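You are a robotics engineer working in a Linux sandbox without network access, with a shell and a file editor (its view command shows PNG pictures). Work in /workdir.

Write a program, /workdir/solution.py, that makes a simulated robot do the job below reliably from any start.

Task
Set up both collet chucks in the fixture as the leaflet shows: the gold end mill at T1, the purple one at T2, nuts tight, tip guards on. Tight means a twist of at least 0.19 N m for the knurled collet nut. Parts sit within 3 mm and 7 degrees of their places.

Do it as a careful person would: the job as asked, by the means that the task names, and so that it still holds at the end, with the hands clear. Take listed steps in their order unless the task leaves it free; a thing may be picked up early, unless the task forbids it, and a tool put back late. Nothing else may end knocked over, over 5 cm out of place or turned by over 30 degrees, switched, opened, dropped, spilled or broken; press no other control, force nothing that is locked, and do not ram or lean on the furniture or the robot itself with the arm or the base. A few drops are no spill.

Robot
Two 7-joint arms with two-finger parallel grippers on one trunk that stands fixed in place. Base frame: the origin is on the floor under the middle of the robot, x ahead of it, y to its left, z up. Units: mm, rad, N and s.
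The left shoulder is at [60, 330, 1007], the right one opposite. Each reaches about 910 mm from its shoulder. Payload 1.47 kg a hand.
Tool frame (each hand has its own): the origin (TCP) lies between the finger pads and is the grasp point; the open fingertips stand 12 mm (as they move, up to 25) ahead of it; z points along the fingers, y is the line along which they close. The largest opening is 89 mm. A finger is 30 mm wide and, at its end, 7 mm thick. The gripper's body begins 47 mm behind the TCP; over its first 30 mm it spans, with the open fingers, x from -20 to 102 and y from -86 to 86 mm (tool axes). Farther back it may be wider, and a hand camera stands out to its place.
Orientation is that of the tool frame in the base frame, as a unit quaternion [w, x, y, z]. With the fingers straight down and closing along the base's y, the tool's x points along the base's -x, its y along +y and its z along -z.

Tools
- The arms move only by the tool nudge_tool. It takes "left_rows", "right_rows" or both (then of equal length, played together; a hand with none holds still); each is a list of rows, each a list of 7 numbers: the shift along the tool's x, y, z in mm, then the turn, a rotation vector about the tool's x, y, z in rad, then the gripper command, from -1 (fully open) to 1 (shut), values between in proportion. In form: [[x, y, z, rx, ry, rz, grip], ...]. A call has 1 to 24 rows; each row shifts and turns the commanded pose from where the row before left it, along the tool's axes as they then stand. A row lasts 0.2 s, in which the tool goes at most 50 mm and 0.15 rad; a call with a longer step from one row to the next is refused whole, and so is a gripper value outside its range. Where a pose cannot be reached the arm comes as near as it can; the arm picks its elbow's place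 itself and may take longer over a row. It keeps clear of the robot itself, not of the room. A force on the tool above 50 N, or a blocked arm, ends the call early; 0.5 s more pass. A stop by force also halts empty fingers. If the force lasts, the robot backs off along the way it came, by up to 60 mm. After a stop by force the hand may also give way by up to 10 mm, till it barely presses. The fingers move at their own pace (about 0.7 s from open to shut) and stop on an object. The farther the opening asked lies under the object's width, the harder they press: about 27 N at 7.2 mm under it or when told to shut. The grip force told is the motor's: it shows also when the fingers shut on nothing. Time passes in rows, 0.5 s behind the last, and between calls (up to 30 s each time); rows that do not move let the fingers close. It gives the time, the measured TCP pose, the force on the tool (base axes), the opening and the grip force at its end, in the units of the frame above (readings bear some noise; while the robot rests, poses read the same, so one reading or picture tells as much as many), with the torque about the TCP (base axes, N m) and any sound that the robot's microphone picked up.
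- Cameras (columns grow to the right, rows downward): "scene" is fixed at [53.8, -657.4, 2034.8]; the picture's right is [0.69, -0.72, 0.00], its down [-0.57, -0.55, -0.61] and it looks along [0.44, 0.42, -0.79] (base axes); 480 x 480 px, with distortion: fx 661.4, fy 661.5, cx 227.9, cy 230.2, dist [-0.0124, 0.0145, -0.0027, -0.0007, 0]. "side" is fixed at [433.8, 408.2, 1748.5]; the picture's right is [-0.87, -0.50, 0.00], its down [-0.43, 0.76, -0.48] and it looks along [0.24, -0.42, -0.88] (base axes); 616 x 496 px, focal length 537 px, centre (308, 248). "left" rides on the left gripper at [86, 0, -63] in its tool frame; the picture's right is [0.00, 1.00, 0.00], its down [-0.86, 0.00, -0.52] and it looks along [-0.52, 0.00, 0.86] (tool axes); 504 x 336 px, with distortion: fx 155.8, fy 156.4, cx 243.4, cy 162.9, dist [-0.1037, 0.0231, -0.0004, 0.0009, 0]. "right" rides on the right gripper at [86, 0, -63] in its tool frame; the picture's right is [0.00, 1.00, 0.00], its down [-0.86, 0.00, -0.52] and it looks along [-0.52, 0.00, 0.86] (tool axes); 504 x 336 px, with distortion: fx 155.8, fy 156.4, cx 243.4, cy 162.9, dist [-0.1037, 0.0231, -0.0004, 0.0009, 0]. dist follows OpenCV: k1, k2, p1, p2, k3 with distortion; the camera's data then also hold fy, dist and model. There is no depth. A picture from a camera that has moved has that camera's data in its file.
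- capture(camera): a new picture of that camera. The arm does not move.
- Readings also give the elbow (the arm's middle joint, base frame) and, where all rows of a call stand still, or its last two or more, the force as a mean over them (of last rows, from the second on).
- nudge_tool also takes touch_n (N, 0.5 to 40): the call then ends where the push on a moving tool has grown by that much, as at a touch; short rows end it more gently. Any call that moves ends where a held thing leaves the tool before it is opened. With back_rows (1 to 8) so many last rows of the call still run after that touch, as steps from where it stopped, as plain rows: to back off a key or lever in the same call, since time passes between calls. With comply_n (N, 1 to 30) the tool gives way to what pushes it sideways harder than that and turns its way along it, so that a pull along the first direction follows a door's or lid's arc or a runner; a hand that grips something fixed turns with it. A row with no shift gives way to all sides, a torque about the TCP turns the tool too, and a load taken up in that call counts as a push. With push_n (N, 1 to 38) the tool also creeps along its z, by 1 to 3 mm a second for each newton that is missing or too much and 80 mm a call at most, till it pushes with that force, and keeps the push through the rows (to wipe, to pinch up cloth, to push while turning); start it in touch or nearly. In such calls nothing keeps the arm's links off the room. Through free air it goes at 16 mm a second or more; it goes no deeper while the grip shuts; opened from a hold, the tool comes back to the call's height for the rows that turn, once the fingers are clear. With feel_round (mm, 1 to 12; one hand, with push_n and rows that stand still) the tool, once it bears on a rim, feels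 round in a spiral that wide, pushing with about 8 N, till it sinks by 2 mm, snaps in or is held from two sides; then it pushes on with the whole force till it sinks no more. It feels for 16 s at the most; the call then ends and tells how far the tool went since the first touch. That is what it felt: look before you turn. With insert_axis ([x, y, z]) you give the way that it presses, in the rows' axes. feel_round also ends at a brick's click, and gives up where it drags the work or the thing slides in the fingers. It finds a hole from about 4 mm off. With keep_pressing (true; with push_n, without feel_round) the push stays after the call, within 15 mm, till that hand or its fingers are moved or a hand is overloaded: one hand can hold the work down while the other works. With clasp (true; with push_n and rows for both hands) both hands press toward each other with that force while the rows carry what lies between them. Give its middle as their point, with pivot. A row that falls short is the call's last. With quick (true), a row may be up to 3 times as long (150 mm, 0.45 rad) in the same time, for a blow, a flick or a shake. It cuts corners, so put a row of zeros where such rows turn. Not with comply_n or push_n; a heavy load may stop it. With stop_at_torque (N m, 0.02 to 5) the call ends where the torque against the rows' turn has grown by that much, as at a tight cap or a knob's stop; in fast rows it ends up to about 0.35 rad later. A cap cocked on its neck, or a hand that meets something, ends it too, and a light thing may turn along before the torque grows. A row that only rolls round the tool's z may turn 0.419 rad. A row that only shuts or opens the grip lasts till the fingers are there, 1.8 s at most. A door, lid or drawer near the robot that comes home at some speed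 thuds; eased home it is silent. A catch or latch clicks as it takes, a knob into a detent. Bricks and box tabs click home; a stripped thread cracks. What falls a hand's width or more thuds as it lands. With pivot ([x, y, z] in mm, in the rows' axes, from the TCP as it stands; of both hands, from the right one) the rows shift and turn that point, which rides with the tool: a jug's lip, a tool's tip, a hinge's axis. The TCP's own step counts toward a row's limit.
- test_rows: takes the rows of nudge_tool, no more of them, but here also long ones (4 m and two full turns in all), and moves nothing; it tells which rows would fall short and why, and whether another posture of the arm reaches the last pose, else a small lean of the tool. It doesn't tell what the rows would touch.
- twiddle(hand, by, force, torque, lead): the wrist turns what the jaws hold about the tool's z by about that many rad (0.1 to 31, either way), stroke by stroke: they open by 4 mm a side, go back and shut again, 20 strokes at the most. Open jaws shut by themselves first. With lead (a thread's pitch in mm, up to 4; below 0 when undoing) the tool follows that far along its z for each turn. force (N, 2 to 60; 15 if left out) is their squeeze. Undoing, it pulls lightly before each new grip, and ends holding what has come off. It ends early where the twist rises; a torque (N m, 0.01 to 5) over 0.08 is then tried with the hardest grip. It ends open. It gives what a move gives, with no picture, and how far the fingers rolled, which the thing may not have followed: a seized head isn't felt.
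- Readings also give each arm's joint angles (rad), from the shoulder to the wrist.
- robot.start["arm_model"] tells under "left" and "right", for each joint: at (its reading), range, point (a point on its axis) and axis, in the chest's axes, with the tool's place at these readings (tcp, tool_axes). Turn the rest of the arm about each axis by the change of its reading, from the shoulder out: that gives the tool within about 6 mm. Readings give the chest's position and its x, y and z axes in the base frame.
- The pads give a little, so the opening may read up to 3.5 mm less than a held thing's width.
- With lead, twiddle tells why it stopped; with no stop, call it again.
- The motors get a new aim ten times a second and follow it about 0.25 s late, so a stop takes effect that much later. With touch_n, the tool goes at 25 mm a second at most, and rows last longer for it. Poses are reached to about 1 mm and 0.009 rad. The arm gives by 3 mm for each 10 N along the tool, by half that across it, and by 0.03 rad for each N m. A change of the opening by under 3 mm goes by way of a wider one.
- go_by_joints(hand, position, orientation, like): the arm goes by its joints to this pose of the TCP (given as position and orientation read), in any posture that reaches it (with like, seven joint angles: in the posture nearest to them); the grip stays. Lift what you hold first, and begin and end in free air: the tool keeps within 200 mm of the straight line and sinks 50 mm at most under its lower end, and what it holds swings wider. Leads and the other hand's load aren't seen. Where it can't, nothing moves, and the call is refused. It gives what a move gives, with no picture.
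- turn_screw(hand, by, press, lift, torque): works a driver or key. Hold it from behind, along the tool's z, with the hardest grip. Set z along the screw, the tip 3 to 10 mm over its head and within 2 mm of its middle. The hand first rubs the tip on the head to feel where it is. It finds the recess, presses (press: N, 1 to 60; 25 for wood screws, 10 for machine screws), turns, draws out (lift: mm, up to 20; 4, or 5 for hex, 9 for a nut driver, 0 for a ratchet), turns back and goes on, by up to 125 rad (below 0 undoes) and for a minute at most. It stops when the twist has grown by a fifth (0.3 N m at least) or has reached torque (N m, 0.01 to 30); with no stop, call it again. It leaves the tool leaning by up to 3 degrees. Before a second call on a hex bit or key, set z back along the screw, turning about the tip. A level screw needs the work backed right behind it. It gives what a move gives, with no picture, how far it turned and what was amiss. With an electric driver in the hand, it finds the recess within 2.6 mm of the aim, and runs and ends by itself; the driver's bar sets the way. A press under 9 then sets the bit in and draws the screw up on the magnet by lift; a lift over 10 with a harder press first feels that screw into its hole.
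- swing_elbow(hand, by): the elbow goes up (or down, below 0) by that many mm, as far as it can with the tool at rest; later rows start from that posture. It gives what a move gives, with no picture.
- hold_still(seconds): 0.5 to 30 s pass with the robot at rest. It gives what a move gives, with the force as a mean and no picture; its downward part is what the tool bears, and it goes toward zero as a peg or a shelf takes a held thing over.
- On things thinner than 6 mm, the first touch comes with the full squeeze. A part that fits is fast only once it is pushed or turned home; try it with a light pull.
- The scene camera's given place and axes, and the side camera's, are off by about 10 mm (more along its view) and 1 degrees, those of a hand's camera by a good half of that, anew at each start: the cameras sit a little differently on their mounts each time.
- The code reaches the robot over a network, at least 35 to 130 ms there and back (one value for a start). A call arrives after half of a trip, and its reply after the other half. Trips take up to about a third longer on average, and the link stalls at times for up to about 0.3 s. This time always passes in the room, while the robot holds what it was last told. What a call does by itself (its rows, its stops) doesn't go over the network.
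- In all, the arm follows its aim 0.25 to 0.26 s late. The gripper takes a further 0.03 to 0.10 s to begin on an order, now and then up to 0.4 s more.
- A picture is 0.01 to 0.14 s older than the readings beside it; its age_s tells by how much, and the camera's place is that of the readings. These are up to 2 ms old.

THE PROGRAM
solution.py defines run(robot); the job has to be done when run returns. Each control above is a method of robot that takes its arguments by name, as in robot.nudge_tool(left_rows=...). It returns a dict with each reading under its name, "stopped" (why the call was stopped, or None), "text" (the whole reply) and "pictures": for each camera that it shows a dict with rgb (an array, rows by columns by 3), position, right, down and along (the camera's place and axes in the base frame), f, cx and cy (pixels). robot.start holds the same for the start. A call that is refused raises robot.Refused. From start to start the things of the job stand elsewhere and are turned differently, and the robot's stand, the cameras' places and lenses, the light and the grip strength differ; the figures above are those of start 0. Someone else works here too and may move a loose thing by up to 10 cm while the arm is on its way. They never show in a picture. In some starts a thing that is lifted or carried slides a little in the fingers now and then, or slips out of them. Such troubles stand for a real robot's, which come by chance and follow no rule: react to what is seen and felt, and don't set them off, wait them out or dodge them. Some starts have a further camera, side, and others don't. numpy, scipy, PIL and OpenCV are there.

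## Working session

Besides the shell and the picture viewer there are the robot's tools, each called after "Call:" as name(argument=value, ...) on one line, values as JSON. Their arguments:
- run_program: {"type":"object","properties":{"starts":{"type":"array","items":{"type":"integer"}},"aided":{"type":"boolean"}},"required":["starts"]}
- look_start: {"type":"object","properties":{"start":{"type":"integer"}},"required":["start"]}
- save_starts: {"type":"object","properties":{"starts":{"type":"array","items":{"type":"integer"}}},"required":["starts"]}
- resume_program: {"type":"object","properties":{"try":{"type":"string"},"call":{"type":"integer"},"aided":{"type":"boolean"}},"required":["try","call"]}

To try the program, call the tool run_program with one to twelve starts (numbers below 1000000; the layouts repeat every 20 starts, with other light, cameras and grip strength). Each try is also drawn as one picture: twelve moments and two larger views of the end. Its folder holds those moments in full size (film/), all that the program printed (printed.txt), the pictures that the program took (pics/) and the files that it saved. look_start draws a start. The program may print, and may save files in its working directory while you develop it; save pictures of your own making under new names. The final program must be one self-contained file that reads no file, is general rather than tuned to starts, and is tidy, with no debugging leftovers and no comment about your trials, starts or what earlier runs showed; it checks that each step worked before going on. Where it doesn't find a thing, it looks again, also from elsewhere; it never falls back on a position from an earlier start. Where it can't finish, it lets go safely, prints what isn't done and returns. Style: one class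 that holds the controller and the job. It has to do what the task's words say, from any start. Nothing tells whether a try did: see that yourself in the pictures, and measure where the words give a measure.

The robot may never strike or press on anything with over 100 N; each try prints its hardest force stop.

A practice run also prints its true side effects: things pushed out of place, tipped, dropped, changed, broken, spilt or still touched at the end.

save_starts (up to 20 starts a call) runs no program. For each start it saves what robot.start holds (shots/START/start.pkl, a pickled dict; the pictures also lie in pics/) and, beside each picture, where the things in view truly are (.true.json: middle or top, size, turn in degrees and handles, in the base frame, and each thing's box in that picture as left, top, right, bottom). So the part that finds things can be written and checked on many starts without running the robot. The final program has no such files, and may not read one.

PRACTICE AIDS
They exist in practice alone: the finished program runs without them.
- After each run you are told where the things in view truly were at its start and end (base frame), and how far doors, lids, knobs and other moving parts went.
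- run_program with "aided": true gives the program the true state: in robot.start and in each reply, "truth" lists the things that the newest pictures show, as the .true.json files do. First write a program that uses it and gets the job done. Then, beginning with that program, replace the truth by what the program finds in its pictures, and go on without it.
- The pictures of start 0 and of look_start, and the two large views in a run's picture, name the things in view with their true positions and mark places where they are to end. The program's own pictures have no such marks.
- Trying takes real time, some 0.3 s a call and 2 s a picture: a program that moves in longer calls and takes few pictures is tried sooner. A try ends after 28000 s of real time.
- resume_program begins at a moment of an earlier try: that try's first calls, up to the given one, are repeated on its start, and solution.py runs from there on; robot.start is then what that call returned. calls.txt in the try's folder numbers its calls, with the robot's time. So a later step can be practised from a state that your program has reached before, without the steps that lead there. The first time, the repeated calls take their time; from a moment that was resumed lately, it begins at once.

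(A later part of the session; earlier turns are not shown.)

```bash
cd /workdir; sed -n 880,1310p sol.py
```

```text
            part.pose = min(found.pose, self.flipped(found.pose, kind), key=lambda pose: self.openness(views, kind, pose))

    def nut_pose(self, views, point):
        """How a nut stands or lies near a point. It is dark and nearly round every way, so only its edges tell."""
        spot, shifts, poses = frame((*point[:2], self.table)), box(*[np.arange(-1.5, 2, 0.5)] * 3), []
        for pose in [spot, self.flipped(spot, NUT)] + [self.lying_at(spot, NUT, angle) for angle in range(0, 360, 30)]:
            pose = self.fit_shape(views, NUT.shape, pose, (X, Y), 2, 1).pose
            poses.append(self.climb(lambda trial: self.outline_contrast(views, NUT.shape, trial), NUT.shape, pose, (X, Y, YAW), 2, 0.2))
        return max(poses, key=lambda pose: self.outline_contrast(views, NUT.shape, pose)
                   + self.hole_contrast(views, NUT.shape, pose, shifts).max())

    def refine(self, part):
        """Measures a loose part anew from where the hand is, unless it is mostly hidden. Returns the shift.

        One view tells little about the length of a part that lies, so that is moved only across it.
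        """
        kind, views = part.kind, [self.look()]
        shape, known, quality = kind.crown, None, 0.3
        if part.support == 'table':
            shape, known, quality = self.telling_shape(kind, part.pose), self.known(without=part), FAINTEST
        open_area, whole_area = [self.matcher(views, shape, part.pose, 0, others)(part.pose)[1] for others in (known, None)]
        if open_area < 0.5 * whole_area:
            return np.eye(4)
        found = self.fit_shape(views, shape, part.pose, (X, Y), known=known)
        found.kind = kind
        axis = found.pose[:3, 2] * (1, 1, 0) * lies(part.pose)
        along = axis @ (self.middle(found) - self.middle(part))
        found.pose = frame(-along * axis) @ found.pose
        moved = max(np.linalg.norm(self.middle(found) - self.middle(part)) / 10, abs(along) / max(10, kind.height / 5))
        if moved > 1 or not self.convincing(found, quality):
            raise Setback('the %s is no longer where it was' % kind.name)
        shift, part.pose = found.pose @ np.linalg.inv(part.pose), found.pose
        return shift

    def inspect(self, kind, station):
        """Looks from two sides for a part on its station. Returns how far from its seat it stands."""
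        seat = self.socket(station) @ lift(kind.seat)
        views = self.look_round(apply(seat, UP * kind.height))
        if kind is CHUCK:
            shifts = box(np.arange(-3, 4), np.arange(-3, 4), np.arange(-4, 17, 0.5))
            found = zip(self.hole_contrast(views, kind.crown, seat, shifts), shifts)
        else:
            fits = [self.fit_shape(views, kind.crown, lift(height) @ seat, (X, Y, Z), 2) for height in np.linspace(0, kind.entry * 0.75, 4)]
            found = [(fit.quality, (fit.pose - seat)[:3, 3]) for fit in fits]
        found = [(quality, offset) for quality, offset in found if np.hypot(*offset[:2]) < 9 and offset[2] > -9]
        quality, offset = max(found, key=lambda sighting: sighting[0], default=(0, None))
        if quality < kind.proof:
            raise Setback('the %s is not on its station' % kind.name)
        return offset

    # ---------------------------------------------------------------- planning

    def socket(self, station, arm=None):
        """The middle of the rim of T1 (station 0) or T2 (station 1), as an arm has measured it."""
        return (arm or self.arm).fixture @ frame(((0.5 - station) * SOCKET_SPACING, 0, FIXTURE.height))

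    def swivel(self, arm, pose):
        """How far the hand is turned from facing away from its shoulder."""
        return wrap(azimuth_of(pose) - self.bearing(pose[:3, 3], arm))

    @staticmethod
    def stretch(arm, pose):
        """How far the wrist is from the shoulder at a tool pose."""
        axis = pose[:3, 2]
        reach = pose[:3, 3] - 247 * axis - arm.shoulder
        across = reach - (reach @ axis) * axis
        return np.linalg.norm(reach - 76 * across / np.linalg.norm(across))

    def strain(self, arm, pose):
        """How awkward a tool pose is for an arm; infinite where the wrist is out of reach, there or on the way up from there."""
        stretch = max(self.stretch(arm, pose), self.stretch(arm, lift(100) @ pose))
        if stretch > LONGEST_STRETCH:
            return np.inf
        return (max(stretch - 600, 0) / 20) ** 2 + (self.swivel(arm, pose) / 50) ** 2 + max(-arm.side * pose[1, 3], 0) / 40

    def pad_height(self, tilt, gap):
        """How high over the table the pads are when the fingertips touch it."""
        return FINGER_HALF_WIDTH * abs(np.sin(np.radians(tilt))) + (self.finger_geometry(gap)[0] - PAD) * np.cos(np.radians(tilt))

    def over_table(self, pose, gap):
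        return apply(pose, self.hand_points(gap))[:, 2].min() - self.table

    def grasps(self, arm, part):
        """Ways to hold a part: the tool's pose, the opening, the cost, and whether the part can be fitted like that."""
        kind, bearing = part.kind, self.bearing(self.middle(part), arm)
        if lies(part.pose):
            yield from self.side_grasps(part)
            yield from self.end_grasps(part)
        elif part.pose[2, 2] < 0:
            width, grip = kind.side_grips[0]
            point = frame((*self.middle(part)[:2], self.table + max(self.pad_height(55, width) + 2, kind.height - grip)))
            back = np.array([min(kind.rests[0][1] - self.pad_height(-35, width), 0), 0, 0])
            for azimuth in bearing + np.r_[-120:-49:10, 50:121:10]:
                yield Record(pose=tool_at(apply(point @ spin(azimuth), back), azimuth, 55), gap=width, cost=0, fits=False)
        else:
            for tilt, azimuth in itertools.product((24, 28, 32, 36, 42), bearing + np.r_[-90:91:10]):
                yield Record(pose=tool_at(apply(part.pose, UP * kind.grip), azimuth, tilt), gap=kind.width, cost=(tilt - 24) / 8, fits=True)

    def side_grasps(self, part):
        """Ways to hold a part that lies. The hand may be tilted along the part and rolled round it, as long as the pads still bite."""
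        kind, axis = part.kind, part.pose[:3, 2]
        for (width, grip), turn, tilt, roll in itertools.product(kind.side_grips, (0, 180), (-30, -22, -15, -10, 0, 15, 25, 35, 45),
                                                                 (0, -10, 10, -15, 15, -25, 25)):
            rolled = frame(apply(part.pose, UP * grip), Rotation.from_rotvec(axis * np.radians(roll)).as_matrix())
            pose = rolled @ tool_at((0, 0, 0), heading(axis) + turn, tilt)
            rise = max(-self.over_table(pose, width), 0) / rolled[2, 2]
            bite = self.pad_height(tilt, width) - rise
            x, y, _ = np.abs(apply(np.linalg.inv(pose) @ part.pose, kind.shape.points)).T
            if bite > 1.8 and not np.any((x < FINGER_HALF_WIDTH + 7) & (y > width / 2 + 4)):
                spare = (width, grip) != kind.side_grips[0]
                firm = not spare and bite > min(0.85 * kind.radius, 7.5)
                yield Record(pose=frame(rise * rolled[:3, 2]) @ pose, gap=width,
                             cost=abs(tilt + 15) / 15 + abs(roll) / 10 + 15 / bite + 2 * spare,
                             fits=firm and 0 < self.slope(np.linalg.inv(pose) @ part.pose) < 81)

    def end_grasps(self, part):
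        """Ways to hold a part that lies by its two ends, to move it away from what it has rolled against."""
        width, middle = part.kind.height, self.middle(part)
        for turn, tilt, aside in itertools.product((-90, 90), (-25, -12, 0, 12, 25, 40), (-12, -6, 0, 6, 12)):
            pose = tool_at(middle, heading(part.pose[:3, 2]) + turn, tilt) @ frame((aside, 0, 0))
            pose = lift(max(-self.over_table(pose, width), 0)) @ pose
            x, _, z = apply(np.linalg.inv(pose), middle)
            if width < OPEN - 13 and abs(x) < FINGER_HALF_WIDTH - 2 and z < self.finger_geometry(width)[0] - 2:
                yield Record(pose=pose, gap=width, cost=3 + width / part.kind.radius + abs(x) / 6, fits=False)

    @staticmethod
    def slope(hold):
        """The tilt that the tool has when the part that it holds is upright."""
        return np.degrees(np.arctan2(hold[0, 2], -hold[2, 2]))

    def placing(self, hold, foot, azimuth, lean=0.0):
        """The tool pose that puts the held part's foot at a point, with the part leaning towards the azimuth."""
        pose = tool_at(foot, azimuth, self.slope(hold) - lean)
        return frame(foot - (pose @ hold)[:3, 3]) @ pose

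    def cost(self, arm, pose, opening, columns):
        """What speaks against a tool pose: the arm's strain, and nearness to the columns."""
        strain = self.strain(arm, pose)
        room = self.clearance(apply(pose, self.hand_points(opening)), columns) if np.isfinite(strain) else 0
        return strain + (max(22 - room, 0) / 6) ** 2 if room > 2 else np.inf

    def plans(self, part, station):
        """Grasps, best first, each with its arm and with the tool's pose at the station; None if the part has to be laid down first."""
        columns, plans = self.obstacles(without=part), []
        for arm in self.arms:
            seat = apply(self.socket(station, arm), UP * part.kind.seat)
            beside = columns[np.linalg.norm(columns[:, :2] - seat[:2], axis=1) > 30]
            for grasp in self.grasps(arm, part):
                grasp.arm, grasp.opening, grasp.place = arm, grasp.gap + (13 if lies(part.pose) else 20), None
                grasp.cost += self.cost(arm, grasp.pose, grasp.opening, columns)
                if grasp.fits and np.isfinite(grasp.cost):
                    places = [self.placing(np.linalg.inv(grasp.pose) @ part.pose, seat, self.bearing(seat, arm) + turn)
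                              for turn in ((0, -10, 10, -20, 20) if lies(part.pose) else (0,))]
                    costs = [self.cost(arm, place, grasp.opening, beside) for place in places]
                    grasp.place = places[np.argmin(costs)]
                grasp.cost += 12 if grasp.place is None else min(costs)
                plans.append(grasp)
        return sorted((plan for plan in plans if np.isfinite(plan.cost)), key=lambda plan: plan.cost)

    def plan(self, part, station):
        """The best grasp that its arm can reach."""
        for plan in self.plans(part, station)[:25]:
            self.use(plan.arm)
            way = [lift(80) @ plan.pose, plan.pose, lift(80) @ plan.pose]
            if self.in_reach(way + ([lift(125) @ plan.place, plan.place] if part.pose[2, 2] > 0.7 else [])):
                return plan
        raise Setback('there is no way to grasp the ' + part.kind.name)

    def resting_place(self):
        """A tool pose that lays the held part on a free spot, turned so that a second grasp can bring it upright."""
        part, kind, columns, places = self.load, self.load.kind, self.obstacles(), []
        lying, tool = part.pose, part.grasp
        if not lies(part.pose):
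            lying = self.lying_at(frame(self.table * UP), kind, 180)
            tool = self.placing(part.hold, lying[:3, 3], 0, -90)
        origin = frame((*apply(lying, UP * kind.height / 2)[:2], self.table)) @ spin(heading(lying[:3, 2]))
        width, grip = kind.side_grips[0]
        for spot in box(np.arange(-170, 1, 28), np.arange(-40, 401, 40) * self.arm.side, [0]) + self.arm.fixture[:3, 3]:
            for azimuth in self.bearing(spot) + np.array((-100, -70, 70, 100)):
                move = frame(spot) @ spin(azimuth) @ np.linalg.inv(origin)
                place, second = move @ tool, tool_at(apply(move @ lying, UP * grip) + 12 * UP, azimuth, -15)
                cost = sum(self.cost(self.arm, pose, max(width + 40, part.gap + 16), columns) for pose in (place, second))
                if np.isfinite(cost) and self.clearance(apply(move @ lying, kind.shape.points), columns) > 25:
                    way_there = step_between(self.arm.aim, place)
                    places.append((cost + np.linalg.norm(way_there[:3]) / 150 + np.linalg.norm(way_there[3:]) / 2, place))
        for _, place in sorted(places, key=lambda place: place[0])[:25]:
            if self.in_reach([lift(60) @ self.arm.aim, lift(80) @ place, place]):
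                return place
        raise Setback('there is no room to lay the %s down' % kind.name)

    # ---------------------------------------------------------------- handling

    def check_load(self):
        if self.load and self.gap() < self.load.gap - 4:
            raise Setback('the %s slipped out of the fingers' % self.load.kind.name)

    def close_on(self, kind, width):
        self.set_opening(0)
        if abs(self.gap() - width) > 3:
            self.set_opening(width + 20)
            raise Setback('the fingers missed the ' + kind.name)

    def pick(self, part, plan):
        """Comes down on a part, measuring it on the way, and grips it. A thin one that lies is taken with the tips on the table."""
        self.travel(self.raised(lift(55) @ plan.pose))
        grasp = self.refine(part) @ plan.pose
        self.set_opening(plan.opening)
        self.go(self.raised(lift(25) @ grasp, plan.opening), stride=15)
        grasp = self.refine(part) @ grasp
        skims = self.over_table(grasp, plan.gap) < 1
        self.go(lift(7 * skims) @ grasp, stride=5, touch_n=10)
        if np.linalg.norm(apply(self.refine(part), grasp[:3, 3]) - grasp[:3, 3]) > 3:
            raise Setback('the %s is moving' % part.kind.name)
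        if skims:
            self.touch(lift(-5) @ grasp, 3, stride=1)
            level = self.over_table(self.pose(), self.gap())
            if level > 4:
                raise Setback('the fingers landed on something')
            part.pose = lift(level) @ part.pose
            self.play([lift(level) @ grasp], trust=0)
        self.close_on(part.kind, plan.gap)
        part.grasp, part.gap, part.hold = self.pose(), self.gap(), np.linalg.inv(self.pose()) @ part.pose
        part.hold[1, 3] -= apply(part.hold, UP * part.kind.height / 2)[1]
        self.load = part

    def release(self):
        """Lets the held part go and draws the hand up."""
        gap, self.load = self.load.gap, None
        if self.pose()[2, 3] > self.arm.aim[2, 3] + 3:
            self.play([self.pose()], trust=0)
        self.set_opening(gap + 16)
        self.withdraw()

    def put_down(self, place):
        """Lowers the held part until it or the hand touches, and lets it go."""
        part = self.load
        self.travel(lift(self.headroom([place], self.outline())) @ place)
        self.touch(lift(-4) @ place, 6, stride=2)
        part.pose = self.pose() @ part.hold
        self.release()

    def withdraw(self):
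        self.go(self.raised(lift(20) @ self.arm.aim), stride=15)
        self.set_opening(OPEN)

    def carry_to(self, place):
        """Brings the held part low over the open bench to the front of its station, where a fall would do least harm."""
        if self.load.support != 'station':
            point = place[:3, 3] - 120 * spin(azimuth_of(place))[:3, 0]
            pose = tool_at((*point[:2], self.table), azimuth_of(place), min(self.slope(self.load.hold), 30))
            self.go(*self.route(lift(self.headroom([pose], self.outline())) @ pose)[:-1], stride=30, trust=0.7)
            self.check_load()

    def insert(self, station, azimuth):
        """Lowers the held part onto its station by touch, feeling round for the way in if it meets a rim."""
        part, kind = self.load, self.load.kind
        seat = apply(self.socket(station), UP * kind.seat)
        place = self.placing(part.hold, seat, azimuth)
        self.carry_to(place)
        self.travel(lift(kind.entry + 22) @ place)
        self.go(lift(kind.entry + 16) @ place, stride=4)
        self.touch(lift(-8) @ place, 12)
        if self.pose()[2, 3] - place[2, 3] > kind.entered:
            self.play([self.arm.aim] * 2, trust=1, feel_round=4, push_n=10, insert_axis=(-self.arm.aim[2, :3]).tolist())
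            self.check_load()
        if self.pose()[2, 3] - place[2, 3] > max(kind.entered, 13):
            raise Setback('the %s did not go in' % kind.name)

    def let_go(self):
        """After a setback, puts what the hand still holds back where it was, and draws the hand up as far as it can."""
        if self.load:
            with suppress(*self.troubles):
                self.check_load()
                self.put_down(self.load.grasp)
        with suppress(*self.troubles):
            if self.load:
                self.release()
            else:
                self.withdraw()

    # ------------------------------------------------------------------- steps

    def fetch(self, part, station):
        """Takes a part into the hand so that it can be fitted, turning it on the table first if need be. Returns the plan."""
        for _ in range(3):
            if part.support == 'table':
                self.examine(part)
            plan = self.plan(part, station)
            self.pick(part, plan)
            if plan.place is not None:
                return plan
            self.put_down(self.resting_place())
            part.support = 'table'
        raise Setback('the %s could not be turned upright' % part.kind.name)

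    def fit(self, kind, station):
        """Brings a part of this kind to its station, and looks whether it sits there."""
        parts = [part for part in self.loose if part.kind is kind]
        if not parts:
            raise Setback('no %s was found' % kind.name)
        seat = self.socket(station) @ lift(kind.seat)
        part = min(parts, key=lambda part: np.linalg.norm(self.middle(part) - seat[:3, 3]) + 500 * (part.pose[2, 2] < 0.7))
        plan = self.fetch(part, station)
        try:
            self.insert(station, azimuth_of(plan.place))
            self.release()
        except self.troubles as setback:
            self.report(setback)
            self.let_go()
        part.pose, part.support = seat, None
        offset = self.inspect(kind, station)
        part.pose, part.support = frame(offset) @ seat, 'station'
        if np.linalg.norm(offset) > (12 if kind is CHUCK else 4):
            raise Setback('the %s does not sit right' % kind.name)
        part.pose = seat
        self.loose = [other for other in self.loose if other is not part]
        self.fitted.append(part)

    def take_hold(self, kind, station, height):
        """Grips a fitted part that stands so far over its seat, at the start of a clockwise stroke."""
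        point = apply(self.socket(station), UP * (kind.seat + height + kind.grip))
        grasp = tool_at(point, self.bearing(point) + 45, 28)
        self.travel(self.raised(grasp))
        self.set_opening(kind.width + 14)
        self.go(grasp, stride=10)
        self.close_on(kind, kind.width)

    def stroke(self, station, stride, sink, torque):
        """Turns the gripped part clockwise by a quarter, unless it resists with that torque. Returns whether it did."""
        return bool(self.play(arc(self.arm.aim, self.socket(station)[:3, 3], -90, stride, sink), trust=0, stop_at_torque=torque))

    def go_back(self, kind, station, height):
        """Opens the fingers, swings them back for the next stroke and grips again."""
        point = apply(self.socket(station), UP * (kind.seat + height + kind.grip))
        self.set_opening(kind.width + 14)
        azimuth = self.bearing(point) + 45
        swing = arc(self.arm.aim, point, wrap(azimuth - azimuth_of(self.arm.aim)), 7.5)
        self.go(*swing[:-1], tool_at(point, azimuth, 28), trust=0.4)
        self.close_on(kind, kind.width)

    def twist(self, station):
        """The torque with which the gripped part resists being turned clockwise."""
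        lever = (self.pose()[:3, 3] - self.socket(station)[:3, 3]) / 1000
        return self.reading('moment')[2] + np.cross(lever, self.reading('wrist_force'))[2]

    def key_in(self, station):
        """Turns a chuck under a light push until its slots drop over the socket's keys."""
        self.use_nearest(self.socket(station)[:3, 3])
        self.take_hold(CHUCK, station, 4)
        for _ in range(3):
            self.go(lift(-2.5) @ self.arm.aim, trust=0)
            if self.stroke(station, 2, 0, 0.35):
                self.play(arc(self.arm.aim, self.socket(station)[:3, 3], 1.5, 1), trust=0)
                self.touch(lift(-10) @ self.arm.aim, 12)
                break
            self.go_back(CHUCK, station, 4)
        self.set_opening(CHUCK.width + 16)
        self.withdraw()
        if self.inspect(CHUCK, station)[2] > 2.5:
            raise Setback('the chuck did not drop onto its keys')

    def tighten(self, station):
        """Runs a nut down stroke by stroke, then turns it on in small steps until the twist shows it tight."""
        self.use_nearest(self.socket(station)[:3, 3])
        self.take_hold(NUT, station, 0)
        for quarter in range(1, 4 * NUT_TURNS + 7):
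            if self.stroke(station, 4, NUT_PITCH / 4, 0.2):
                break
            self.go_back(NUT, station, -NUT_PITCH * min(quarter / 4, NUT_TURNS))
        self.go_back(NUT, station, -NUT_PITCH * NUT_TURNS)
        twist = 0.0
        for _ in range(20):
            self.play(arc(self.arm.aim, self.socket(station)[:3, 3], -4, 2), trust=0)
            twist = max(twist, self.twist(station))
            if twist > NUT_TWIST:
                break
        self.set_opening(NUT.width + 14)
        self.withdraw()
        if twist < LEAST_TWIST or self.inspect(NUT, station)[2] > 2.5 - NUT_PITCH * NUT_TURNS:
            raise Setback('the nut did not get tight')

    # ----------------------------------------------------------------- the job

    @staticmethod
    def report(text):
        print(text)

    def persist(self, step, *arguments):
        """Tries a step until it works, looking over the bench again after each setback. Returns whether it did."""
        for turn in (0, 0, 25, -25, 0, 40, -40, 0, 15, -15):
            try:
                if not self.surveyed:
                    self.survey(turn)
                step(*arguments)
                return True
            except self.troubles as setback:
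                self.report(setback)
                self.surveyed = False
                self.let_go()
        return False

    def steps(self):
        """The leaflet's steps, each with its name, its method and that method's arguments, of which the station is the last."""
        steps = [step for station in (0, 1) for step in (('chuck', self.fit, CHUCK, station), ('chuck keyed', self.key_in, station))]
        steps += [(kinds[station].name, self.fit, kinds[station], station) for kinds in (COLLETS, MILLS) for station in (0, 1)]
        steps += [step for station in (1, 0) for step in (('nut', self.fit, NUT, station), ('nut tight', self.tighten, station))]
        return steps + [(GUARDS[station].name, self.fit, GUARDS[station], station) for station in (0, 1)]

    def run(self):
        undone = self.steps()
        try:
            self.get_bearings()
            given_up = set()
            for step in self.steps():
                if step[-1] not in given_up and self.persist(*step[1:]):
                    undone.remove(step)
                else:
                    given_up.add(step[-1])
            self.park()
        except self.troubles as setback:
            self.report(setback)
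        if undone:
            print('Not done: ' + ', '.join('T%d %s' % (station + 1, name) for name, *_, station in undone))


def run(robot):
    ChuckSetter(robot).run()
```

```bash
cd /workdir; cat runs/033_start27/dev.txt | cut -c1-220; grep -n -i "force" runs/033_start27/calls.txt | head
```

```text
rims right 0.75 [723.8 -55.1 741.4] 90.0 [ 3.1 -3.2 -0. ] [ 3.6 -1.1 -2.5]
  touch over end [ 0.8  0.5 26.1] stopped in row 3 (right hand): F [ 0.  -0.5  1.1] gap 0.3 call 23
rims right 0.75 [723.8 -55.1 739.5] 90.0 [ 3.1 -3.2  1.9] [ 3.7 -1.  -2.5]
rims left 0.83 [722.6 -54.3 740.6] 90.0 [10.7  5.5  2.2] [ 0.9  5.3 -2.8]
  touch over end [ 0.7  0.9 26.8] stopped in row 3 (left hand):  F [-0.3 -0.1  0.4] gap 0.0 call 42
rims left 0.83 [722.6 -54.3 739.4] 90.0 [10.7  5.5  3.4] [ 0.8  5.2 -2.8]
STEP fit c 0 t 68.4 call 44
stock #16 leafl 2/0 chuck 4/-1 end m 4/-1 c 0.8 q0.69 c 0.9 q0.70 gem 0.6 q0.89 pem 1.1 q0.47 n 0.6 q0.59 n 1.4 q0.64 btg 1.1 q0.64 ytg 0.4 q0.73 yc 0.6 q0.36 bc 0.7 q0.35
  plan [714.4 188.8 806.5] left cost 0.1 az -22->-26 tilt 24->24 roll 0  call 57
  refine #16 q0.59 a1078 err [-0.3 -0.2 -0.5] tilt 0 yaw 32
  refine #17 q0.60 a1165 err [-0.1  0.3 -0.5] tilt 0 yaw 32
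  refine #18 q0.57 a2581 err [-0.1  0.3 -0.5] tilt 0 yaw 32
  touch over end [-0.   0.2 15. ] stopped in row 16 (left hand): F [ 0.8 -0.7 -1.5] gap 34.3 call 70
  release foot [723.2   5.2 764.4] gap 34.3
  inspect #21 c q 0.94 off [0.  1.  5.5] seat err [-0.4 -0.3 -7.6] tilt 0 yaw 28
STEP key_in  0 t 122.4 call 77
  stroke -89 dz -0.2 None twist 0.10 F [1.3 0.9 5.5] call 84
  stroke -90 dz -0.1 None twist 0.08 F [-1.8 -0.3  4.4] call 90
  stroke -90 dz 0.0 None twist 0.05 F [ 0.4 -0.5  4.1] call 96
  inspect #23 c q 0.97 off [1.  1.  5.5] seat err [-1.4 -0.3 -7.6] tilt 0 yaw 124
  SETBACK the chuck did not drop onto its keys t 188.1 call 106 [ 0.5  0.4  0.1  1.9 -0.1  0.3  0.1] 88.9
stock #27 leafl 2/0 chuck 4/-1 end m 3/-1 c 0.8 q0.72 gem 0.6 q0.88 pem 0.7 q0.45 n 0.6 q0.58 n 0.9 q0.63 btg 1.1 q0.63 ytg 0.4 q0.72 bc 0.7 q0.33 yc 0.7 q0.31
  stroke -34 dz -7.1 stopped in row 19 (left hand): the force on the tool passed  twist -0.02 F [ 2.1  0.7 -0.9] call 126
  touch over end [-0.2 -0.6 10. ] stopped in row 4 (left hand):  F [0.9 0.3 0.9] gap 34.9 call 128
  inspect #29 c q 0.98 off [ 1.   0.  -0.5] seat err [-0.4  0.7 -0.6] tilt 0 yaw 92
STEP fit c 1 t 231.2 call 135
  plan [686.4 273.9 806.5] left cost 4.2 az -5->-34 tilt 32->32 roll 0  call 136
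  refine #29 q0.58 a1062 err [ 0.1 -0.1 -0.5] tilt 0 yaw -10
  refine #30 q0.57 a1109 err [ 0.1  0.4 -0.5] tilt 0 yaw -10
  refine #31 q0.53 a2461 err [-0.1  0.4 -0.5] tilt 0 yaw -10
  touch over end [ 0.   0.4 15. ] stopped in row 16 (left hand): F [-0.6  1.1 -2. ] gap 34.2 call 149
  release foot [ 722.8 -113.9  764.4] gap 34.2
  inspect #34 c q 0.96 off [1. 1. 6.] seat err [-0.4 -0.3 -7.6] tilt 0 yaw -39
STEP key_in  1 t 265.1 call 156
  stroke -55 dz -6.9 stopped in row 5 (right hand): the torque grew by the amount twist 0.01 F [ 0.1 -0.3 -0.2] call 165
  touch over end [-0.5  0.4  9.9] stopped in row 4 (right hand): F [-1.3 -1.6  0. ] gap 34.7 call 167
  inspect #36 c q 0.99 off [ 0.  -1.  -0.5] seat err [ 0.8 -1.1 -0.5] tilt 0 yaw -89
STEP fit yc 0 t 296.6 call 174
  examine #38 up q0.31 err [-0.2 -0.9 -0.5] tilt 0 yaw 55
  plan [ 606.8 -204.9  757.5] right cost 0.1 az 13->27 tilt 24->24 roll 0  call 179
  refine #38 q0.45 a568 err [-0.2 -0.4 -0.5] tilt 0 yaw 55
  refine #39 q0.43 a709 err [ 0.1 -0.6 -0.5] tilt 0 yaw 55
  refine #40 q0.48 a1311 err [ 0.1 -0.9 -0.5] tilt 0 yaw 55
  touch over end [-0.2  0.1 17.7] stopped in row 19 (right hand) F [-2.3 -0.2  0.6] gap 24.7 call 191
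  release foot [723.6   5.3 859.2] gap 24.7
  inspect #43 yc q 0.65 0.65 0.15 0.14 off [ 0.  -0.8 -0.2] seat err [ 0.7 -0.1 -0.5] tilt 0 yaw 73
STEP fit bc 1 t 329.4 call 198
  examine #45 up q0.31 err [-0.1 -0.9 -0.5] tilt 0 yaw 98
  plan [ 657.9 -338.9  757.5] right cost 0.0 az -1->18 tilt 24->24 roll -0  call 203
  refine #45 q0.51 a555 err [-0.1 -0.4 -0.5] tilt 0 yaw 98
  refine #46 q0.52 a721 err [ 0.1 -0.4 -0.5] tilt 0 yaw 98
  refine #47 q0.48 a1344 err [ 0.1 -0.4 -0.5] tilt 0 yaw 98
  touch over end [-0.1  0.4 18.9] stopped in row 18 (right hand) F [ 0.4 -0.3 -0.7] gap 25.1 call 215
  release foot [ 723.7 -114.6  860.4] gap 25.1
  inspect #50 bc q 0.64 0.63 0.16 0.18 off [-1.  -0.2  0.2] seat err [ 0.8 -0.1 -0.5] tilt 0 yaw 120
STEP fit gem 0 t 361.6 call 222
  plan [ 768.1 -345.2  778.5] right cost 0.4 az -11->27 tilt 24->24 roll 0  call 223
  refine #50 q0.92 a122 err [ 0.9  0.1 -0.5] tilt 0 yaw 67
  refine #51 q0.91 a158 err [ 1.1  0.6 -0.5] tilt 0 yaw 67
  refine #52 q1.00 a326 err [ 0.4  0.1 -0.5] tilt 0 yaw 67
    miss [ 3.   0.7 -7.3  0.1  0.1  0.1] rows 24 call 235 [ 43.  43. -24.  75.  23.  43. -12.] []
  touch over end [ 0.1 -0.7  7.9] None F [-3.1 -2.3  9.3] gap 9.5 call 235
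  release foot [723.9   4.3 849.4] gap 9.5
  inspect #55 gem q 1.14 1.15 1.11 1.06 off [-0.5 -1.8  0.5] seat err [ 0.7  0.9 -0.5] tilt 0 yaw 105
STEP fit pem 1 t 394.0 call 243
  plan [ 745.4 -395.5  782. ] right cost 0.0 az -5->18 tilt 24->24 roll 0  call 244
  refine #55 q0.63 a162 err [-0.1  0.2 -0. ] tilt 0 yaw 107
  refine #56 q0.61 a206 err [ 0.4 -0.5 -0. ] tilt 0 yaw 107
  refine #57 q0.68 a418 err [ 0.9 -0.3 -0. ] tilt 0 yaw 107
    miss [ 3.2 -0.3 -7.2 -0.2  0.4 -0.6] rows 25 call 257 [ 43.  34. -31.  91.  26.  37. -16.] []
  touch over end [-0.1  0.3  7.9] None F [-1.7  0.3  9. ] gap 11.9 call 257
  release foot [ 724.1 -115.   849.4] gap 11.9
  inspect #60 pem q 0.75 0.75 0.73 0.73 off [-0.2 -0.8  1.2] seat err [ 0.8  0.9 -0. ] tilt 0 yaw 131
STEP fit n 1 t 425.2 call 265
  examine #62 up q0.78 err [-0.9  0.3 -0.6] tilt 0 yaw 103
  plan [539.1  42.3 750.4] right cost 1.0 az 38->18 tilt 24->24 roll 0  call 274
  refine #62 q0.77 a1434 err [-0.6 -1.2 -0.6] tilt 0 yaw 103
  refine #63 q-0.69 a1953 err [-49.6 -36.2  -0.6] tilt 0 yaw 104
  SETBACK the nut is no longer where it was t 445.8 call 279 [ 0.5  0.5  0.2  2.1 -0.3  0.2  0.2] 63.8
stock #68 leafl 3/0 chuck 4/-1 end m 4/-1 n 1.0 q0.60 n 1.3 q0.61 btg 1.1 q0.65 ytg 0.2 q0.74
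  examine #70 up q0.78 err [-0.   0.2 -0.6] tilt 0 yaw 104
  plan [585.   77.2 750.4] right cost 1.9 az 38->18 tilt 24->24 roll 0  call 298
  refine #70 q0.77 a1466 err [ 0.5 -1.3 -0.6] tilt 0 yaw 104
  refine #71 q0.75 a1947 err [ 0.5 -0.8 -0.6] tilt 0 yaw 104
  refine #72 q0.80 a3056 err [ 0.2 -1.6 -0.6] tilt 0 yaw 104
  touch over end [-0.6  0.4  7.1] stopped in row 5 (right hand): F [-0.6 -0.1  0. ] gap 44.3 call 311
  release foot [ 723.2 -114.7  868.5] gap 44.3
  inspect #75 n q 0.73 0.73 0.73 0.70 off [ 0.8  0.5 -0.5] seat err [-0.2 -0.1 -0.5] tilt 0 yaw 85
STEP tighten  1 t 506.0 call 318
  stroke -71 dz -0.2 stopped in row 19 (right hand): the torque grew by the amoun twist -0.01 F [ 0.2 -0.7 -0.1] call 367
 tw0.27 tw0.24 tw0.11 tw0.10 tw0.35
  inspect #77 n q 0.73 0.73 0.73 0.68 off [ 0.   0.2 -5.2] seat err [ 0.8 -0.1  4.5] tilt 0 yaw 88
STEP fit n 0 t 660.7 call 382
  examine #79 up q0.79 err [-0.7  0.8 -0.6] tilt 0 yaw 108
  plan [579.3 278.8 750.4] left cost 0.0 az -6->-26 tilt 24->24 roll 0  call 389
  refine #79 q0.69 a1482 err [-0.5  0.8 -0.6] tilt 0 yaw 108
  refine #80 q0.73 a2057 err [-0.2  0.1 -0.6] tilt 0 yaw 108
  refine #81 q0.77 a3274 err [-0.2  0.1 -0.6] tilt 0 yaw 108
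    miss [ 3.8  0.2 -6.6  0.3  0.8 -0.5] rows 29 call 402 [23. 40.  5. 80. -5. 35.  3.] []
  touch over end [ 0.7 -0.5  7.6] None F [-1.8  2.4  7.3] gap 44.9 call 402
  release foot [723.5   5.1 869. ] gap 44.9
  inspect #84 n q 0.73 0.73 0.74 0.72 off [ 0.  -0.8  0. ] seat err [-0.4  0.7 -0.6] tilt 0 yaw 87
STEP tighten  0 t 699.9 call 410
  stroke -87 dz -0.2 stopped in row 23 (left hand): the torque grew by the amount twist -0.01 F [ 0.2  1.3 -0.4] call 459
 tw0.30 tw0.28 tw0.33
  inspect #86 n q 0.70 0.70 0.69 0.66 off [-0.5 -0.2 -5.2] seat err [-0.4  0.7  4.4] tilt 0 yaw 85
STEP fit ytg 0 t 851.3 call 472
  examine #88 up q0.76 err [-0.4 -0.1 -0. ] tilt 0 yaw 95
  plan [ 605.6 -312.1  752. ] right cost 0.3 az 2->27 tilt 24->24 roll 0  call 479
  refine #88 q0.83 a285 err [-0.6 -0.1 -0. ] tilt 0 yaw 95
  refine #89 q0.83 a402 err [-0.9  0.1 -0. ] tilt 0 yaw 95
  refine #90 q0.78 a704 err [ 0.4  0.1 -0. ] tilt 0 yaw 95
    miss [ 4.2 -0.4 -6.8 -0.3  0.9  0. ] rows 19 call 491 [25. 39.  3. 77. -3. 40.  2.] []
  touch over end [0.8 0.8 7.9] None F [-0.7  0.1  8.2] gap 16.6 call 491
  release foot [724.9   5.8 893.4] gap 16.6
  inspect #93 ytg q 0.97 0.97 0.97 0.97 off [ 0.5 -0.2 -0.2] seat err [-0.3 -0.1 -0. ] tilt 0 yaw 120
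STEP fit btg 1 t 888.5 call 499
  examine #95 up q0.71 err [-0.5 -0.5 -0. ] tilt 0 yaw 112
  plan [ 568.5 -376.5  752. ] right cost 0.0 az -5->18 tilt 24->24 roll 0  call 504
  refine #95 q0.77 a347 err [-0.5 -0.2 -0. ] tilt 0 yaw 112
  refine #96 q0.78 a485 err [-0.3 -0.5 -0. ] tilt 0 yaw 112
  refine #97 q0.64 a835 err [ 1.  -0.5 -0. ] tilt 0 yaw 112
    miss [ 3.9  0.4 -6.9 -0.   0.9  0.1] rows 19 call 516 [25. 29. -9. 92.  7. 35. -4.] []
  touch over end [ 0.8 -0.1  7.9] None F [-1.4 -0.4  7.3] gap 18.7 call 516
  release foot [ 724.9 -115.2  900.4] gap 18.7
  inspect #100 btg q 0.94 0.93 0.93 0.91 off [-0.2 -1.5 -1.8] seat err [ 0.8  1.9 -0. ] tilt 0 yaw 133
END t 926.6 calls 526 pics 100 cpu 23
```

```bash
cd /workdir; for s in 27 28 29 30 31 32 33 34 35 36 37 38; do echo "== $s"; awk '/^STEP key_in/{p=1;print prev;print;next} /^STEP/{p=0} p&&!/^stock/{print} {prev=$0}' runs/033_start$s/dev.txt | cut -c1-130 | sed 's/stopped in row//; s/the torque grew by the amoun/TQ/'; done; sed -n 120,130p runs/033_start27/calls.txt | cut -c1-400
```

```text
== 27
  inspect #21 c q 0.94 off [0.  1.  5.5] seat err [-0.4 -0.3 -7.6] tilt 0 yaw 28
STEP key_in  0 t 122.4 call 77
  stroke -89 dz -0.2 None twist 0.10 F [1.3 0.9 5.5] call 84
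  stroke -90 dz -0.1 None twist 0.08 F [-1.8 -0.3  4.4] call 90
  stroke -90 dz 0.0 None twist 0.05 F [ 0.4 -0.5  4.1] call 96
  inspect #23 c q 0.97 off [1.  1.  5.5] seat err [-1.4 -0.3 -7.6] tilt 0 yaw 124
  SETBACK the chuck did not drop onto its keys t 188.1 call 106 [ 0.5  0.4  0.1  1.9 -0.1  0.3  0.1] 88.9
  stroke -34 dz -7.1  19 (left hand): the force on the tool passed  twist -0.02 F [ 2.1  0.7 -0.9] call 126
  touch over end [-0.2 -0.6 10. ]  4 (left hand):  F [0.9 0.3 0.9] gap 34.9 call 128
  inspect #29 c q 0.98 off [ 1.   0.  -0.5] seat err [-0.4  0.7 -0.6] tilt 0 yaw 92
  inspect #34 c q 0.96 off [1. 1. 6.] seat err [-0.4 -0.3 -7.6] tilt 0 yaw -39
STEP key_in  1 t 265.1 call 156
  stroke -55 dz -6.9  5 (right hand): TQt twist 0.01 F [ 0.1 -0.3 -0.2] call 165
  touch over end [-0.5  0.4  9.9]  4 (right hand): F [-1.3 -1.6  0. ] gap 34.7 call 167
  inspect #36 c q 0.99 off [ 0.  -1.  -0.5] seat err [ 0.8 -1.1 -0.5] tilt 0 yaw -89
== 28
  inspect #21 c q 0.98 off [2. 1. 6.] seat err [-1.6 -0.1 -7.7] tilt 0 yaw 29
STEP key_in  0 t 117.9 call 75
  stroke -90 dz -0.2 None twist 0.09 F [-1.  -0.5  4.4] call 82
  stroke -90 dz -0.4 None twist 0.03 F [-1.4 -2.   4.4] call 88
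  stroke -90 dz -0.4 None twist 0.07 F [-0.6 -0.6  5.3] call 94
  inspect #23 c q 0.98 off [1. 2. 6.] seat err [-0.6 -1.1 -7.7] tilt 0 yaw 124
  SETBACK the chuck did not drop onto its keys t 184.2 call 104 [ 0.5  0.4  0.1  1.9 -0.1  0.3  0.1] 88.8
  stroke -36 dz -6.9  20 (left hand): TQt twist -0.01 F [ 1.1 -1.   0.5] call 124
    miss [ 4.4  0.1 -8.8 -0.   0.8 -0.5] rows 4 call 126 [  6.  44.  27.  84. -42.  32.  38.] []
  touch over end [-0.3  0.1  9.8] None F [-3.8  1.   9.6] gap 34.6 call 126
    miss [ 4.2 -0.  -8.7 -0.   0.8 -0.5] rows 1 call 127 [  7.  44.  27.  84. -42.  32.  38.] []
  inspect #29 c q 0.98 off [ 0.  1. -1.] seat err [ 0.4 -0.1 -0.7] tilt 0 yaw 90
  inspect #34 c q 0.99 off [2. 2. 6.] seat err [-1.7  0.9 -7.7] tilt 0 yaw -37
STEP key_in  1 t 262.4 call 154
  stroke -56 dz -7.4  6 (right hand): TQt twist -0.02 F [1.1 0.1 0.2] call 163
  touch over end [-0.   0.1  9.9]  4 (right hand): F [0.4 0.4 0.6] gap 34.4 call 165
  inspect #36 c q 0.97 off [ 0. -1. -1.] seat err [-0.3 -0.9 -0.5] tilt 0 yaw -89
== 29
  inspect #21 c q 0.97 off [0.  1.  6.5] seat err [-0.3  0.6 -7.5] tilt 0 yaw -14
STEP key_in  0 t 116.3 call 75
  stroke -43 dz -0.1  24 (left hand): TQt twist 0.03 F [ 0.1 -0.2  2.5] call 81
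  touch over end [ 0.6  0.  10. ]  4 (left hand):  F [ 0.  -0.1  1.6] gap 34.4 call 83
  inspect #23 c q 0.98 off [0.  1.  6.5] seat err [-0.3  0.6 -7.5] tilt 0 yaw -56
  SETBACK the chuck did not drop onto its keys t 138.6 call 90 [ 0.4  0.4  0.2  1.9 -0.2  0.4  0.2] 88.7
  stroke -35 dz -6.7  19 (left hand): TQt twist -0.02 F [-0.9  1.3 -0.3] call 110
  touch over end [ 0.7 -0.4  9.5]  4 (left hand):  F [-0.6 -0.7 -0.3] gap 34.3 call 112
  inspect #29 c q 0.96 off [ 0.  1. -1.] seat err [-0.3 -0.4 -0.5] tilt 0 yaw -90
  inspect #34 c q 0.97 off [1.  1.  6.5] seat err [-1.2  0.6 -7.5] tilt 0 yaw -72
STEP key_in  1 t 214.5 call 140
  stroke -22 dz -6.9  13 (right hand): TQ twist 0.00 F [-0.1 -0.2 -0.1] call 148
  touch over end [ 0.7  0.  10.1]  4 (right hand): F [ 0.1 -1.1  0.1] gap 34.6 call 150
  inspect #36 c q 1.0 off [-1. -1. -2.] seat err [ 0.4  0.2 -0.5] tilt 0 yaw -89
== 30
  inspect #21 c q 0.98 off [ 0. -1.  6.] seat err [ 1.2  1.3 -7.4] tilt 0 yaw 35
STEP key_in  0 t 114.6 call 75
  stroke -90 dz -0.6 None twist 0.07 F [-1.9 -1.3  6.1] call 82
  stroke -38 dz -7.1  21 (left hand): TQt twist 0.01 F [ 0.2 -0.4  0.4] call 87
    miss [ 5.  -0.1 -8.6 -0.1  0.7  0.1] rows 4 call 89 [ 26.  41.   1.  85. -10.  26.  17.] []
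  touch over end [ 0.4  0.  10. ] None F [-3.1  1.3  6.2] gap 34.9 call 89
    miss [ 4.4 -0.3 -7.4  0.1 -0.1  0.3] rows 1 call 90 [ 26.  41.   1.  85. -10.  27.  17.] []
  inspect #23 c q 0.97 off [ 1.  -1.  -1.5] seat err [ 0.2  0.3 -0.4] tilt 0 yaw -90
  inspect #28 c q 0.96 off [0. 2. 6.] seat err [ 1.1 -0.7 -7.4] tilt 0 yaw -32
STEP key_in  1 t 188.5 call 117
  stroke -60 dz -6.9  8 (right hand): TQt twist -0.01 F [-1.6  1.9  0.5] call 126
  touch over end [0.3 0.  9.7]  4 (right hand): F [0.5 1.1 1. ] gap 34.6 call 128
  inspect #30 c q 0.98 off [ 0. -2. -1.] seat err [-0.3  1.1 -0.4] tilt 0 yaw -90
== 31
  inspect #21 c q 0.98 off [0. 2. 7.] seat err [ 1.5 -0.3 -7.5] tilt 0 yaw 5
STEP key_in  0 t 114.7 call 75
  stroke -90 dz -0.5 None twist 0.08 F [-1.  -0.8  3.4] call 82
  stroke -90 dz -0.5 None twist 0.05 F [0.1 0.  5.1] call 88
  stroke -90 dz -0.2 None twist 0.08 F [-1.2 -0.5  5.9] call 94
  inspect #23 c q 0.98 off [1.  3.  6.5] seat err [-0.5 -1.3 -7.5] tilt 0 yaw 101
  SETBACK the chuck did not drop onto its keys t 180.9 call 104 [ 0.4  0.4  0.2  1.9 -0.2  0.4  0.2] 89.0
  stroke -12 dz -6.9  8 (left hand): TQt  twist -0.03 F [ 0.1  0.2 -0.3] call 124
    miss [ 4.4  0.1 -8.9 -0.2  0.8  0.3] rows 4 call 126 [ 19.  45.  16.  76. -42.  43.  64.] []
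  touch over end [-0.2 -0.1  9.9] None F [-4.2  2.8 11.6] gap 34.4 call 126
    miss [ 4.2  0.1 -8.8 -0.2  0.8  0.3] rows 1 call 127 [ 19.  45.  16.  76. -42.  43.  64.] []
  inspect #29 c q 0.99 off [1. 1. 0.] seat err [ 0.5  0.7 -0.5] tilt 0 yaw 91
  inspect #34 c q 0.96 off [1.  2.  6.5] seat err [-0.4 -0.3 -7.5] tilt 0 yaw -45
STEP key_in  1 t 252.6 call 154
  stroke -55 dz -5.4  5 (right hand): TQt twist 0.04 F [-2.7 -1.3 -0.4] call 163
  touch over end [-0.2 -0.8  9.5]  4 (right hand): F [-2.  -2.   0.8] gap 34.4 call 165
  inspect #36 c q 1.0 off [ 1.  0. -2.] seat err [-0.2 -1.4 -0.5] tilt 0 yaw -90
== 32
  inspect #21 c q 0.96 off [0.  1.  5.5] seat err [ 0.3 -0.3 -7.6] tilt 0 yaw 32
STEP key_in  0 t 115.1 call 75
  stroke -91 dz -0.2 None twist 0.07 F [-0.2 -0.9  4.9] call 82
  stroke -89 dz -0.2 None twist 0.07 F [-0.8 -1.9  4.7] call 88
  stroke -90 dz -0.4 None twist 0.10 F [-1.9 -2.8  4. ] call 94
  inspect #23 c q 0.97 off [0. 2. 5.] seat err [ 0.3 -1.3 -7.6] tilt 0 yaw 133
  SETBACK the chuck did not drop onto its keys t 180.8 call 104 [ 0.5  0.4  0.1  1.9 -0.1  0.3  0.1] 88.2
  stroke -90 dz -2.4 None twist 0.05 F [-2.3 -1.5  0.1] call 125
  stroke -12 dz -1.0  7 (left hand): TQt  twist -0.05 F [0.3 0.1 0.4] call 130
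  touch over end [ 0.3 -0.3  9.2]  4 (left hand):  F [0.1 0.2 0. ] gap 34.0 call 132
  inspect #29 c q 0.96 off [ 0.   1.  -1.5] seat err [ 0.3 -0.3 -0.6] tilt 0 yaw 88
  inspect #34 c q 0.96 off [0.  1.  5.5] seat err [ 0.4 -0.3 -7.6] tilt 0 yaw -34
STEP key_in  1 t 272.7 call 160
  stroke -58 dz -7.0  7 (right hand): TQt twist -0.01 F [-0.8  0.3 -0.3] call 169
  touch over end [-0.3 -0.8  9.9]  4 (right hand): F [0.2 1.  0. ] gap 34.9 call 171
  inspect #36 c q 0.97 off [ 0. -1. -1.] seat err [-1.4 -0.4 -0.5] tilt 0 yaw -90
== 33
  inspect #21 c q 0.98 off [0. 2. 6.] seat err [ 0.2 -1.1 -7.5] tilt 0 yaw -11
STEP key_in  0 t 119.8 call 75
  stroke -47 dz -0.5  24 (left hand): TQt twist 0.02 F [-0.4 -0.4  1.3] call 81
  touch over end [ 0.4 -0.1 10. ]  4 (left hand):  F [ 1.   0.1 -0.2] gap 34.8 call 83
  inspect #23 c q 0.98 off [-1.   1.   6.5] seat err [ 1.2  0.9 -7.5] tilt 0 yaw -56
  SETBACK the chuck did not drop onto its keys t 142.8 call 90 [ 0.4  0.4  0.2  1.9 -0.3  0.4  0.2] 88.8
  stroke -36 dz -6.7  20 (left hand): TQt twist 0.05 F [ 1.5 -1.8  0.7] call 110
    miss [ 5.  -0.2 -8.7 -0.2  0.8  0.3] rows 4 call 112 [  6.  44.  27.  83. -42.  33.  37.] []
  touch over end [ 0.4  0.1 10. ] None F [-3.4  1.2  7.4] gap 34.7 call 112
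    miss [ 4.3 -0.3 -7.6  0.1 -0.1  0.4] rows 1 call 113 [  6.  45.  27.  83. -41.  34.  37.] []
  inspect #29 c q 0.98 off [ 1.   1.  -0.5] seat err [ 0.2 -0.1 -0.5] tilt 0 yaw -89
  inspect #34 c q 0.97 off [2. 2. 6.] seat err [-1.7 -0.1 -7.5] tilt 0 yaw -70
STEP key_in  1 t 219.0 call 140
  stroke -89 dz -2.5 None twist 0.21 F [ 0.2 -0.4  0.2] call 149
  stroke -90 dz -3.3 None twist 0.19 F [ 1.5 -1.9 -0.1] call 155
  stroke -89 dz -2.7 None twist 0.22 F [-1.1 -2.9  1. ] call 161
  inspect #36 c q 1.0 off [ 0. -1. -1.] seat err [ 0.4 -0.8 -0.6] tilt 0 yaw -91
== 34
  inspect #21 c q 0.99 off [ 0.  -1.   5.5] seat err [ 1.   1.9 -7.6] tilt 0 yaw 37
STEP key_in  0 t 117.1 call 76
  stroke -90 dz 0.0 None twist 0.10 F [-1.4 -0.1  4.3] call 83
  stroke -57 dz -7.0  7 (left hand): TQt  twist 0.02 F [1.1 0.1 0.5] call 89
  touch over end [0.8 0.7 9.9]  4 (left hand):  F [ 0.4 -0.8  0.3] gap 34.4 call 91
  inspect #23 c q 0.98 off [ 1.  1. -1.] seat err [-0.  -0.1 -0.6] tilt 0 yaw -90
  inspect #28 c q 0.96 off [0. 0. 6.] seat err [ 0.8  0.9 -7.6] tilt 0 yaw -28
STEP key_in  1 t 191.7 call 119
  stroke -77 dz -6.5  16 (right hand): TQ twist 0.02 F [-0.4 -0.4 -0.4] call 128
    miss [ 4.8  0.7 -8.6  0.9  0.   0.4] rows 4 call 130 [ 54.  42. -40.  94.  17.  29.  26.] []
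  touch over end [ 0.1 -0.7  9.8] None F [-7.2 -2.2  7.7] gap 34.4 call 130
    miss [ 4.2  0.4 -7.7 -0.2 -0.2 -0.1] rows 1 call 131 [ 54.  43. -40.  93.  17.  30.  27.] []
  inspect #30 c q 0.99 off [ 0.  -1.  -1.5] seat err [-0.6 -1.7 -0.4] tilt 0 yaw -90
== 35
  inspect #21 c q 0.97 off [0. 1. 6.] seat err [-0.2  0.3 -7.4] tilt 0 yaw -4
STEP key_in  0 t 110.1 call 75
  stroke -90 dz -1.2 None twist 0.03 F [ 0.7 -0.6  0.5] call 82
  stroke -7 dz -0.3  6 (left hand): TQt  twist 0.00 F [-0.7 -0.2  1.1] call 87
  touch over end [ 0.1 -0.1  9.9]  4 (left hand):  F [-0.5  0.6  1.6] gap 33.2 call 89
  inspect #23 c q 0.97 off [ 1.  1. -1.] seat err [-0.2 -0.7 -0.4] tilt 0 yaw -92
  inspect #28 c q 0.97 off [1.  1.  5.5] seat err [-0.3  0.3 -7.4] tilt 0 yaw -61
STEP key_in  1 t 181.7 call 117
  stroke -34 dz -7.4  18 (right hand): TQ twist 0.04 F [-0.5  0.7 -0.2] call 125
  touch over end [-0.1 -0.9  9.9]  4 (right hand): F [0.1 1.7 0.7] gap 34.7 call 127
  inspect #30 c q 1.0 off [ 0.  -2.  -1.5] seat err [ 0.7  1.  -0.8] tilt 0 yaw -90
== 36
  inspect #21 c q 1.0 off [1.  1.  6.5] seat err [-1.1 -0.3 -7.5] tilt 0 yaw 39
STEP key_in  0 t 118.3 call 76
  stroke -89 dz -0.3 None twist 0.06 F [-2.5  0.3  4.9] call 83
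  stroke -44 dz -6.9  24 (left hand): TQt twist -0.04 F [ 1.5 -0.7  0. ] call 88
  touch over end [ 0.7 -0.1 10.1]  4 (left hand):  F [ 0.2  0.2 -0.1] gap 34.7 call 90
  inspect #23 c q 0.99 off [ 0.   2.  -0.5] seat err [-0.1 -1.3 -0.5] tilt 0 yaw -89
  inspect #28 c q 0.96 off [1. 0. 6.] seat err [-0.7  0.7 -7.5] tilt 0 yaw -28
STEP key_in  1 t 193.5 call 118
  stroke -75 dz -0.2  15 (right hand): TQ twist 0.02 F [1.5 0.4 1.2] call 127
    miss [ 4.8 -0.6 -8.3 -1.   0.7 -0.1] rows 4 call 129 [ 53.  41. -39.  95.  15.  28.  25.] []
  touch over end [0.4 0.5 9.6] None F [-4.4 -0.6  9.6] gap 34.8 call 129
    miss [ 4.6 -0.9 -7.6 -0.1 -0.2  0.1] rows 1 call 130 [ 52.  40. -38.  95.  16.  28.  24.] []
  inspect #30 c q 0.92 off [-3.   3.   4.5] seat err [ 0.5 -0.3 -6.6] tilt 4 yaw -95
  SETBACK the chuck did not drop onto its keys t 226.3 call 136 [ 0.9  0.4 -0.4  2.   0.3  0.4 -0.1] 88.5
  stroke -21 dz 0.3  13 (right hand): TQ twist -0.02 F [-0.9 -0.6  0.3] call 156
  touch over end [ 0.2 -0.  10. ]  4 (right hand): F [ 0.8 -0.6  0.9] gap 33.5 call 158
  inspect #36 c q 0.97 off [ 1.   0.  -1.5] seat err [-0.5 -0.3 -0.6] tilt 0 yaw -90
== 37
  inspect #30 c q 0.98 off [-2.   2.   6.5] seat err [ 1.5 -0.7 -7.4] tilt 0 yaw -16
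STEP key_in  0 t 166.5 call 108
  stroke -80 dz -7.1  17 (left hand): TQt twist 0.01 F [-0.9  0.9 -0.1] call 115
    miss [ 5.2 -0.1 -8.5  0.1  0.8 -0. ] rows 4 call 117 [ -0.  48.  32.  79.  -8.  36. -36.] []
  touch over end [ 0.4 -0.5  9.9] None F [-3.5  1.7 10.3] gap 34.5 call 117
    miss [ 5.2 -0.1 -8.5  0.1  0.8 -0.1] rows 1 call 118 [ -0.  48.  32.  79.  -8.  36. -36.] []
  inspect #32 c q 0.98 off [ 1.   1.  -1.5] seat err [-1.5  0.3 -0.4] tilt 0 yaw -90
  inspect #37 c q 0.86 off [3.  3.  5.5] seat err [-2.4 -0.7 -6.4] tilt 4 yaw -84
STEP key_in  1 t 229.2 call 145
  stroke -14 dz -5.5  8 (right hand): TQt twist 0.07 F [-1.9 -1.1 -0.7] call 153
  touch over end [ 0.4 -0.2  9.9]  4 (right hand): F [-0.5 -2.2  0. ] gap 34.5 call 155
  inspect #39 c q 1.0 off [ 0. -1. -1.] seat err [ 0.5 -0.7 -0.5] tilt 0 yaw -90
== 38
  inspect #21 c q 0.97 off [-1.   1.   5.5] seat err [ 1.5 -0.1 -7.5] tilt 0 yaw -3
STEP key_in  0 t 120.3 call 75
  stroke -90 dz -6.0 None twist 0.35 F [ 1.5 -3.3 -0.4] call 82
  stroke -6 dz -0.6  5 (left hand): TQt  twist 0.01 F [-1.4 -1.2  1.5] call 87
  touch over end [ 0.5 -0.4  9.9]  4 (left hand):  F [ 0.2 -1.1  1.1] gap 33.6 call 89
  inspect #23 c q 0.97 off [ 0.  0. -2.] seat err [-0.5 -0.1 -0.5] tilt 0 yaw -91
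  inspect #28 c q 0.99 off [1. 0. 5.] seat err [-0.4 -0.1 -7.5] tilt 0 yaw -60
STEP key_in  1 t 192.3 call 117
  stroke -32 dz -6.8  18 (right hand): TQ twist 0.00 F [-0.3 -0.8 -0.1] call 125
    miss [ 4.9 -0.  -8.6 -0.2  0.6 -0. ] rows 4 call 127 [ 23.  34.  -7.  97.  26.  24. -36.] []
  touch over end [0.2 0.2 9.9] None F [-5.1 -1.5  9.2] gap 34.3 call 127
    miss [ 4.2  0.4 -7.5  0.3  0.1  0.5] rows 1 call 128 [ 23.  34.  -7.  97.  26.  25. -36.] []
  inspect #30 c q 1.0 off [ 1. -1. -2.] seat err [-1.6 -0.1 -0.6] tilt 0 yaw -89
120 209.0 s go_by_joints
121 212.8 s nudge_tool
122 214.0 s nudge_tool
123 215.0 s nudge_tool
124 216.0 s nudge_tool
125 217.0 s nudge_tool
126 221.2 s nudge_tool
127 222.2 s nudge_tool
128 224.0 s nudge_tool
129 225.0 s nudge_tool
130 226.2 s nudge_tool
```

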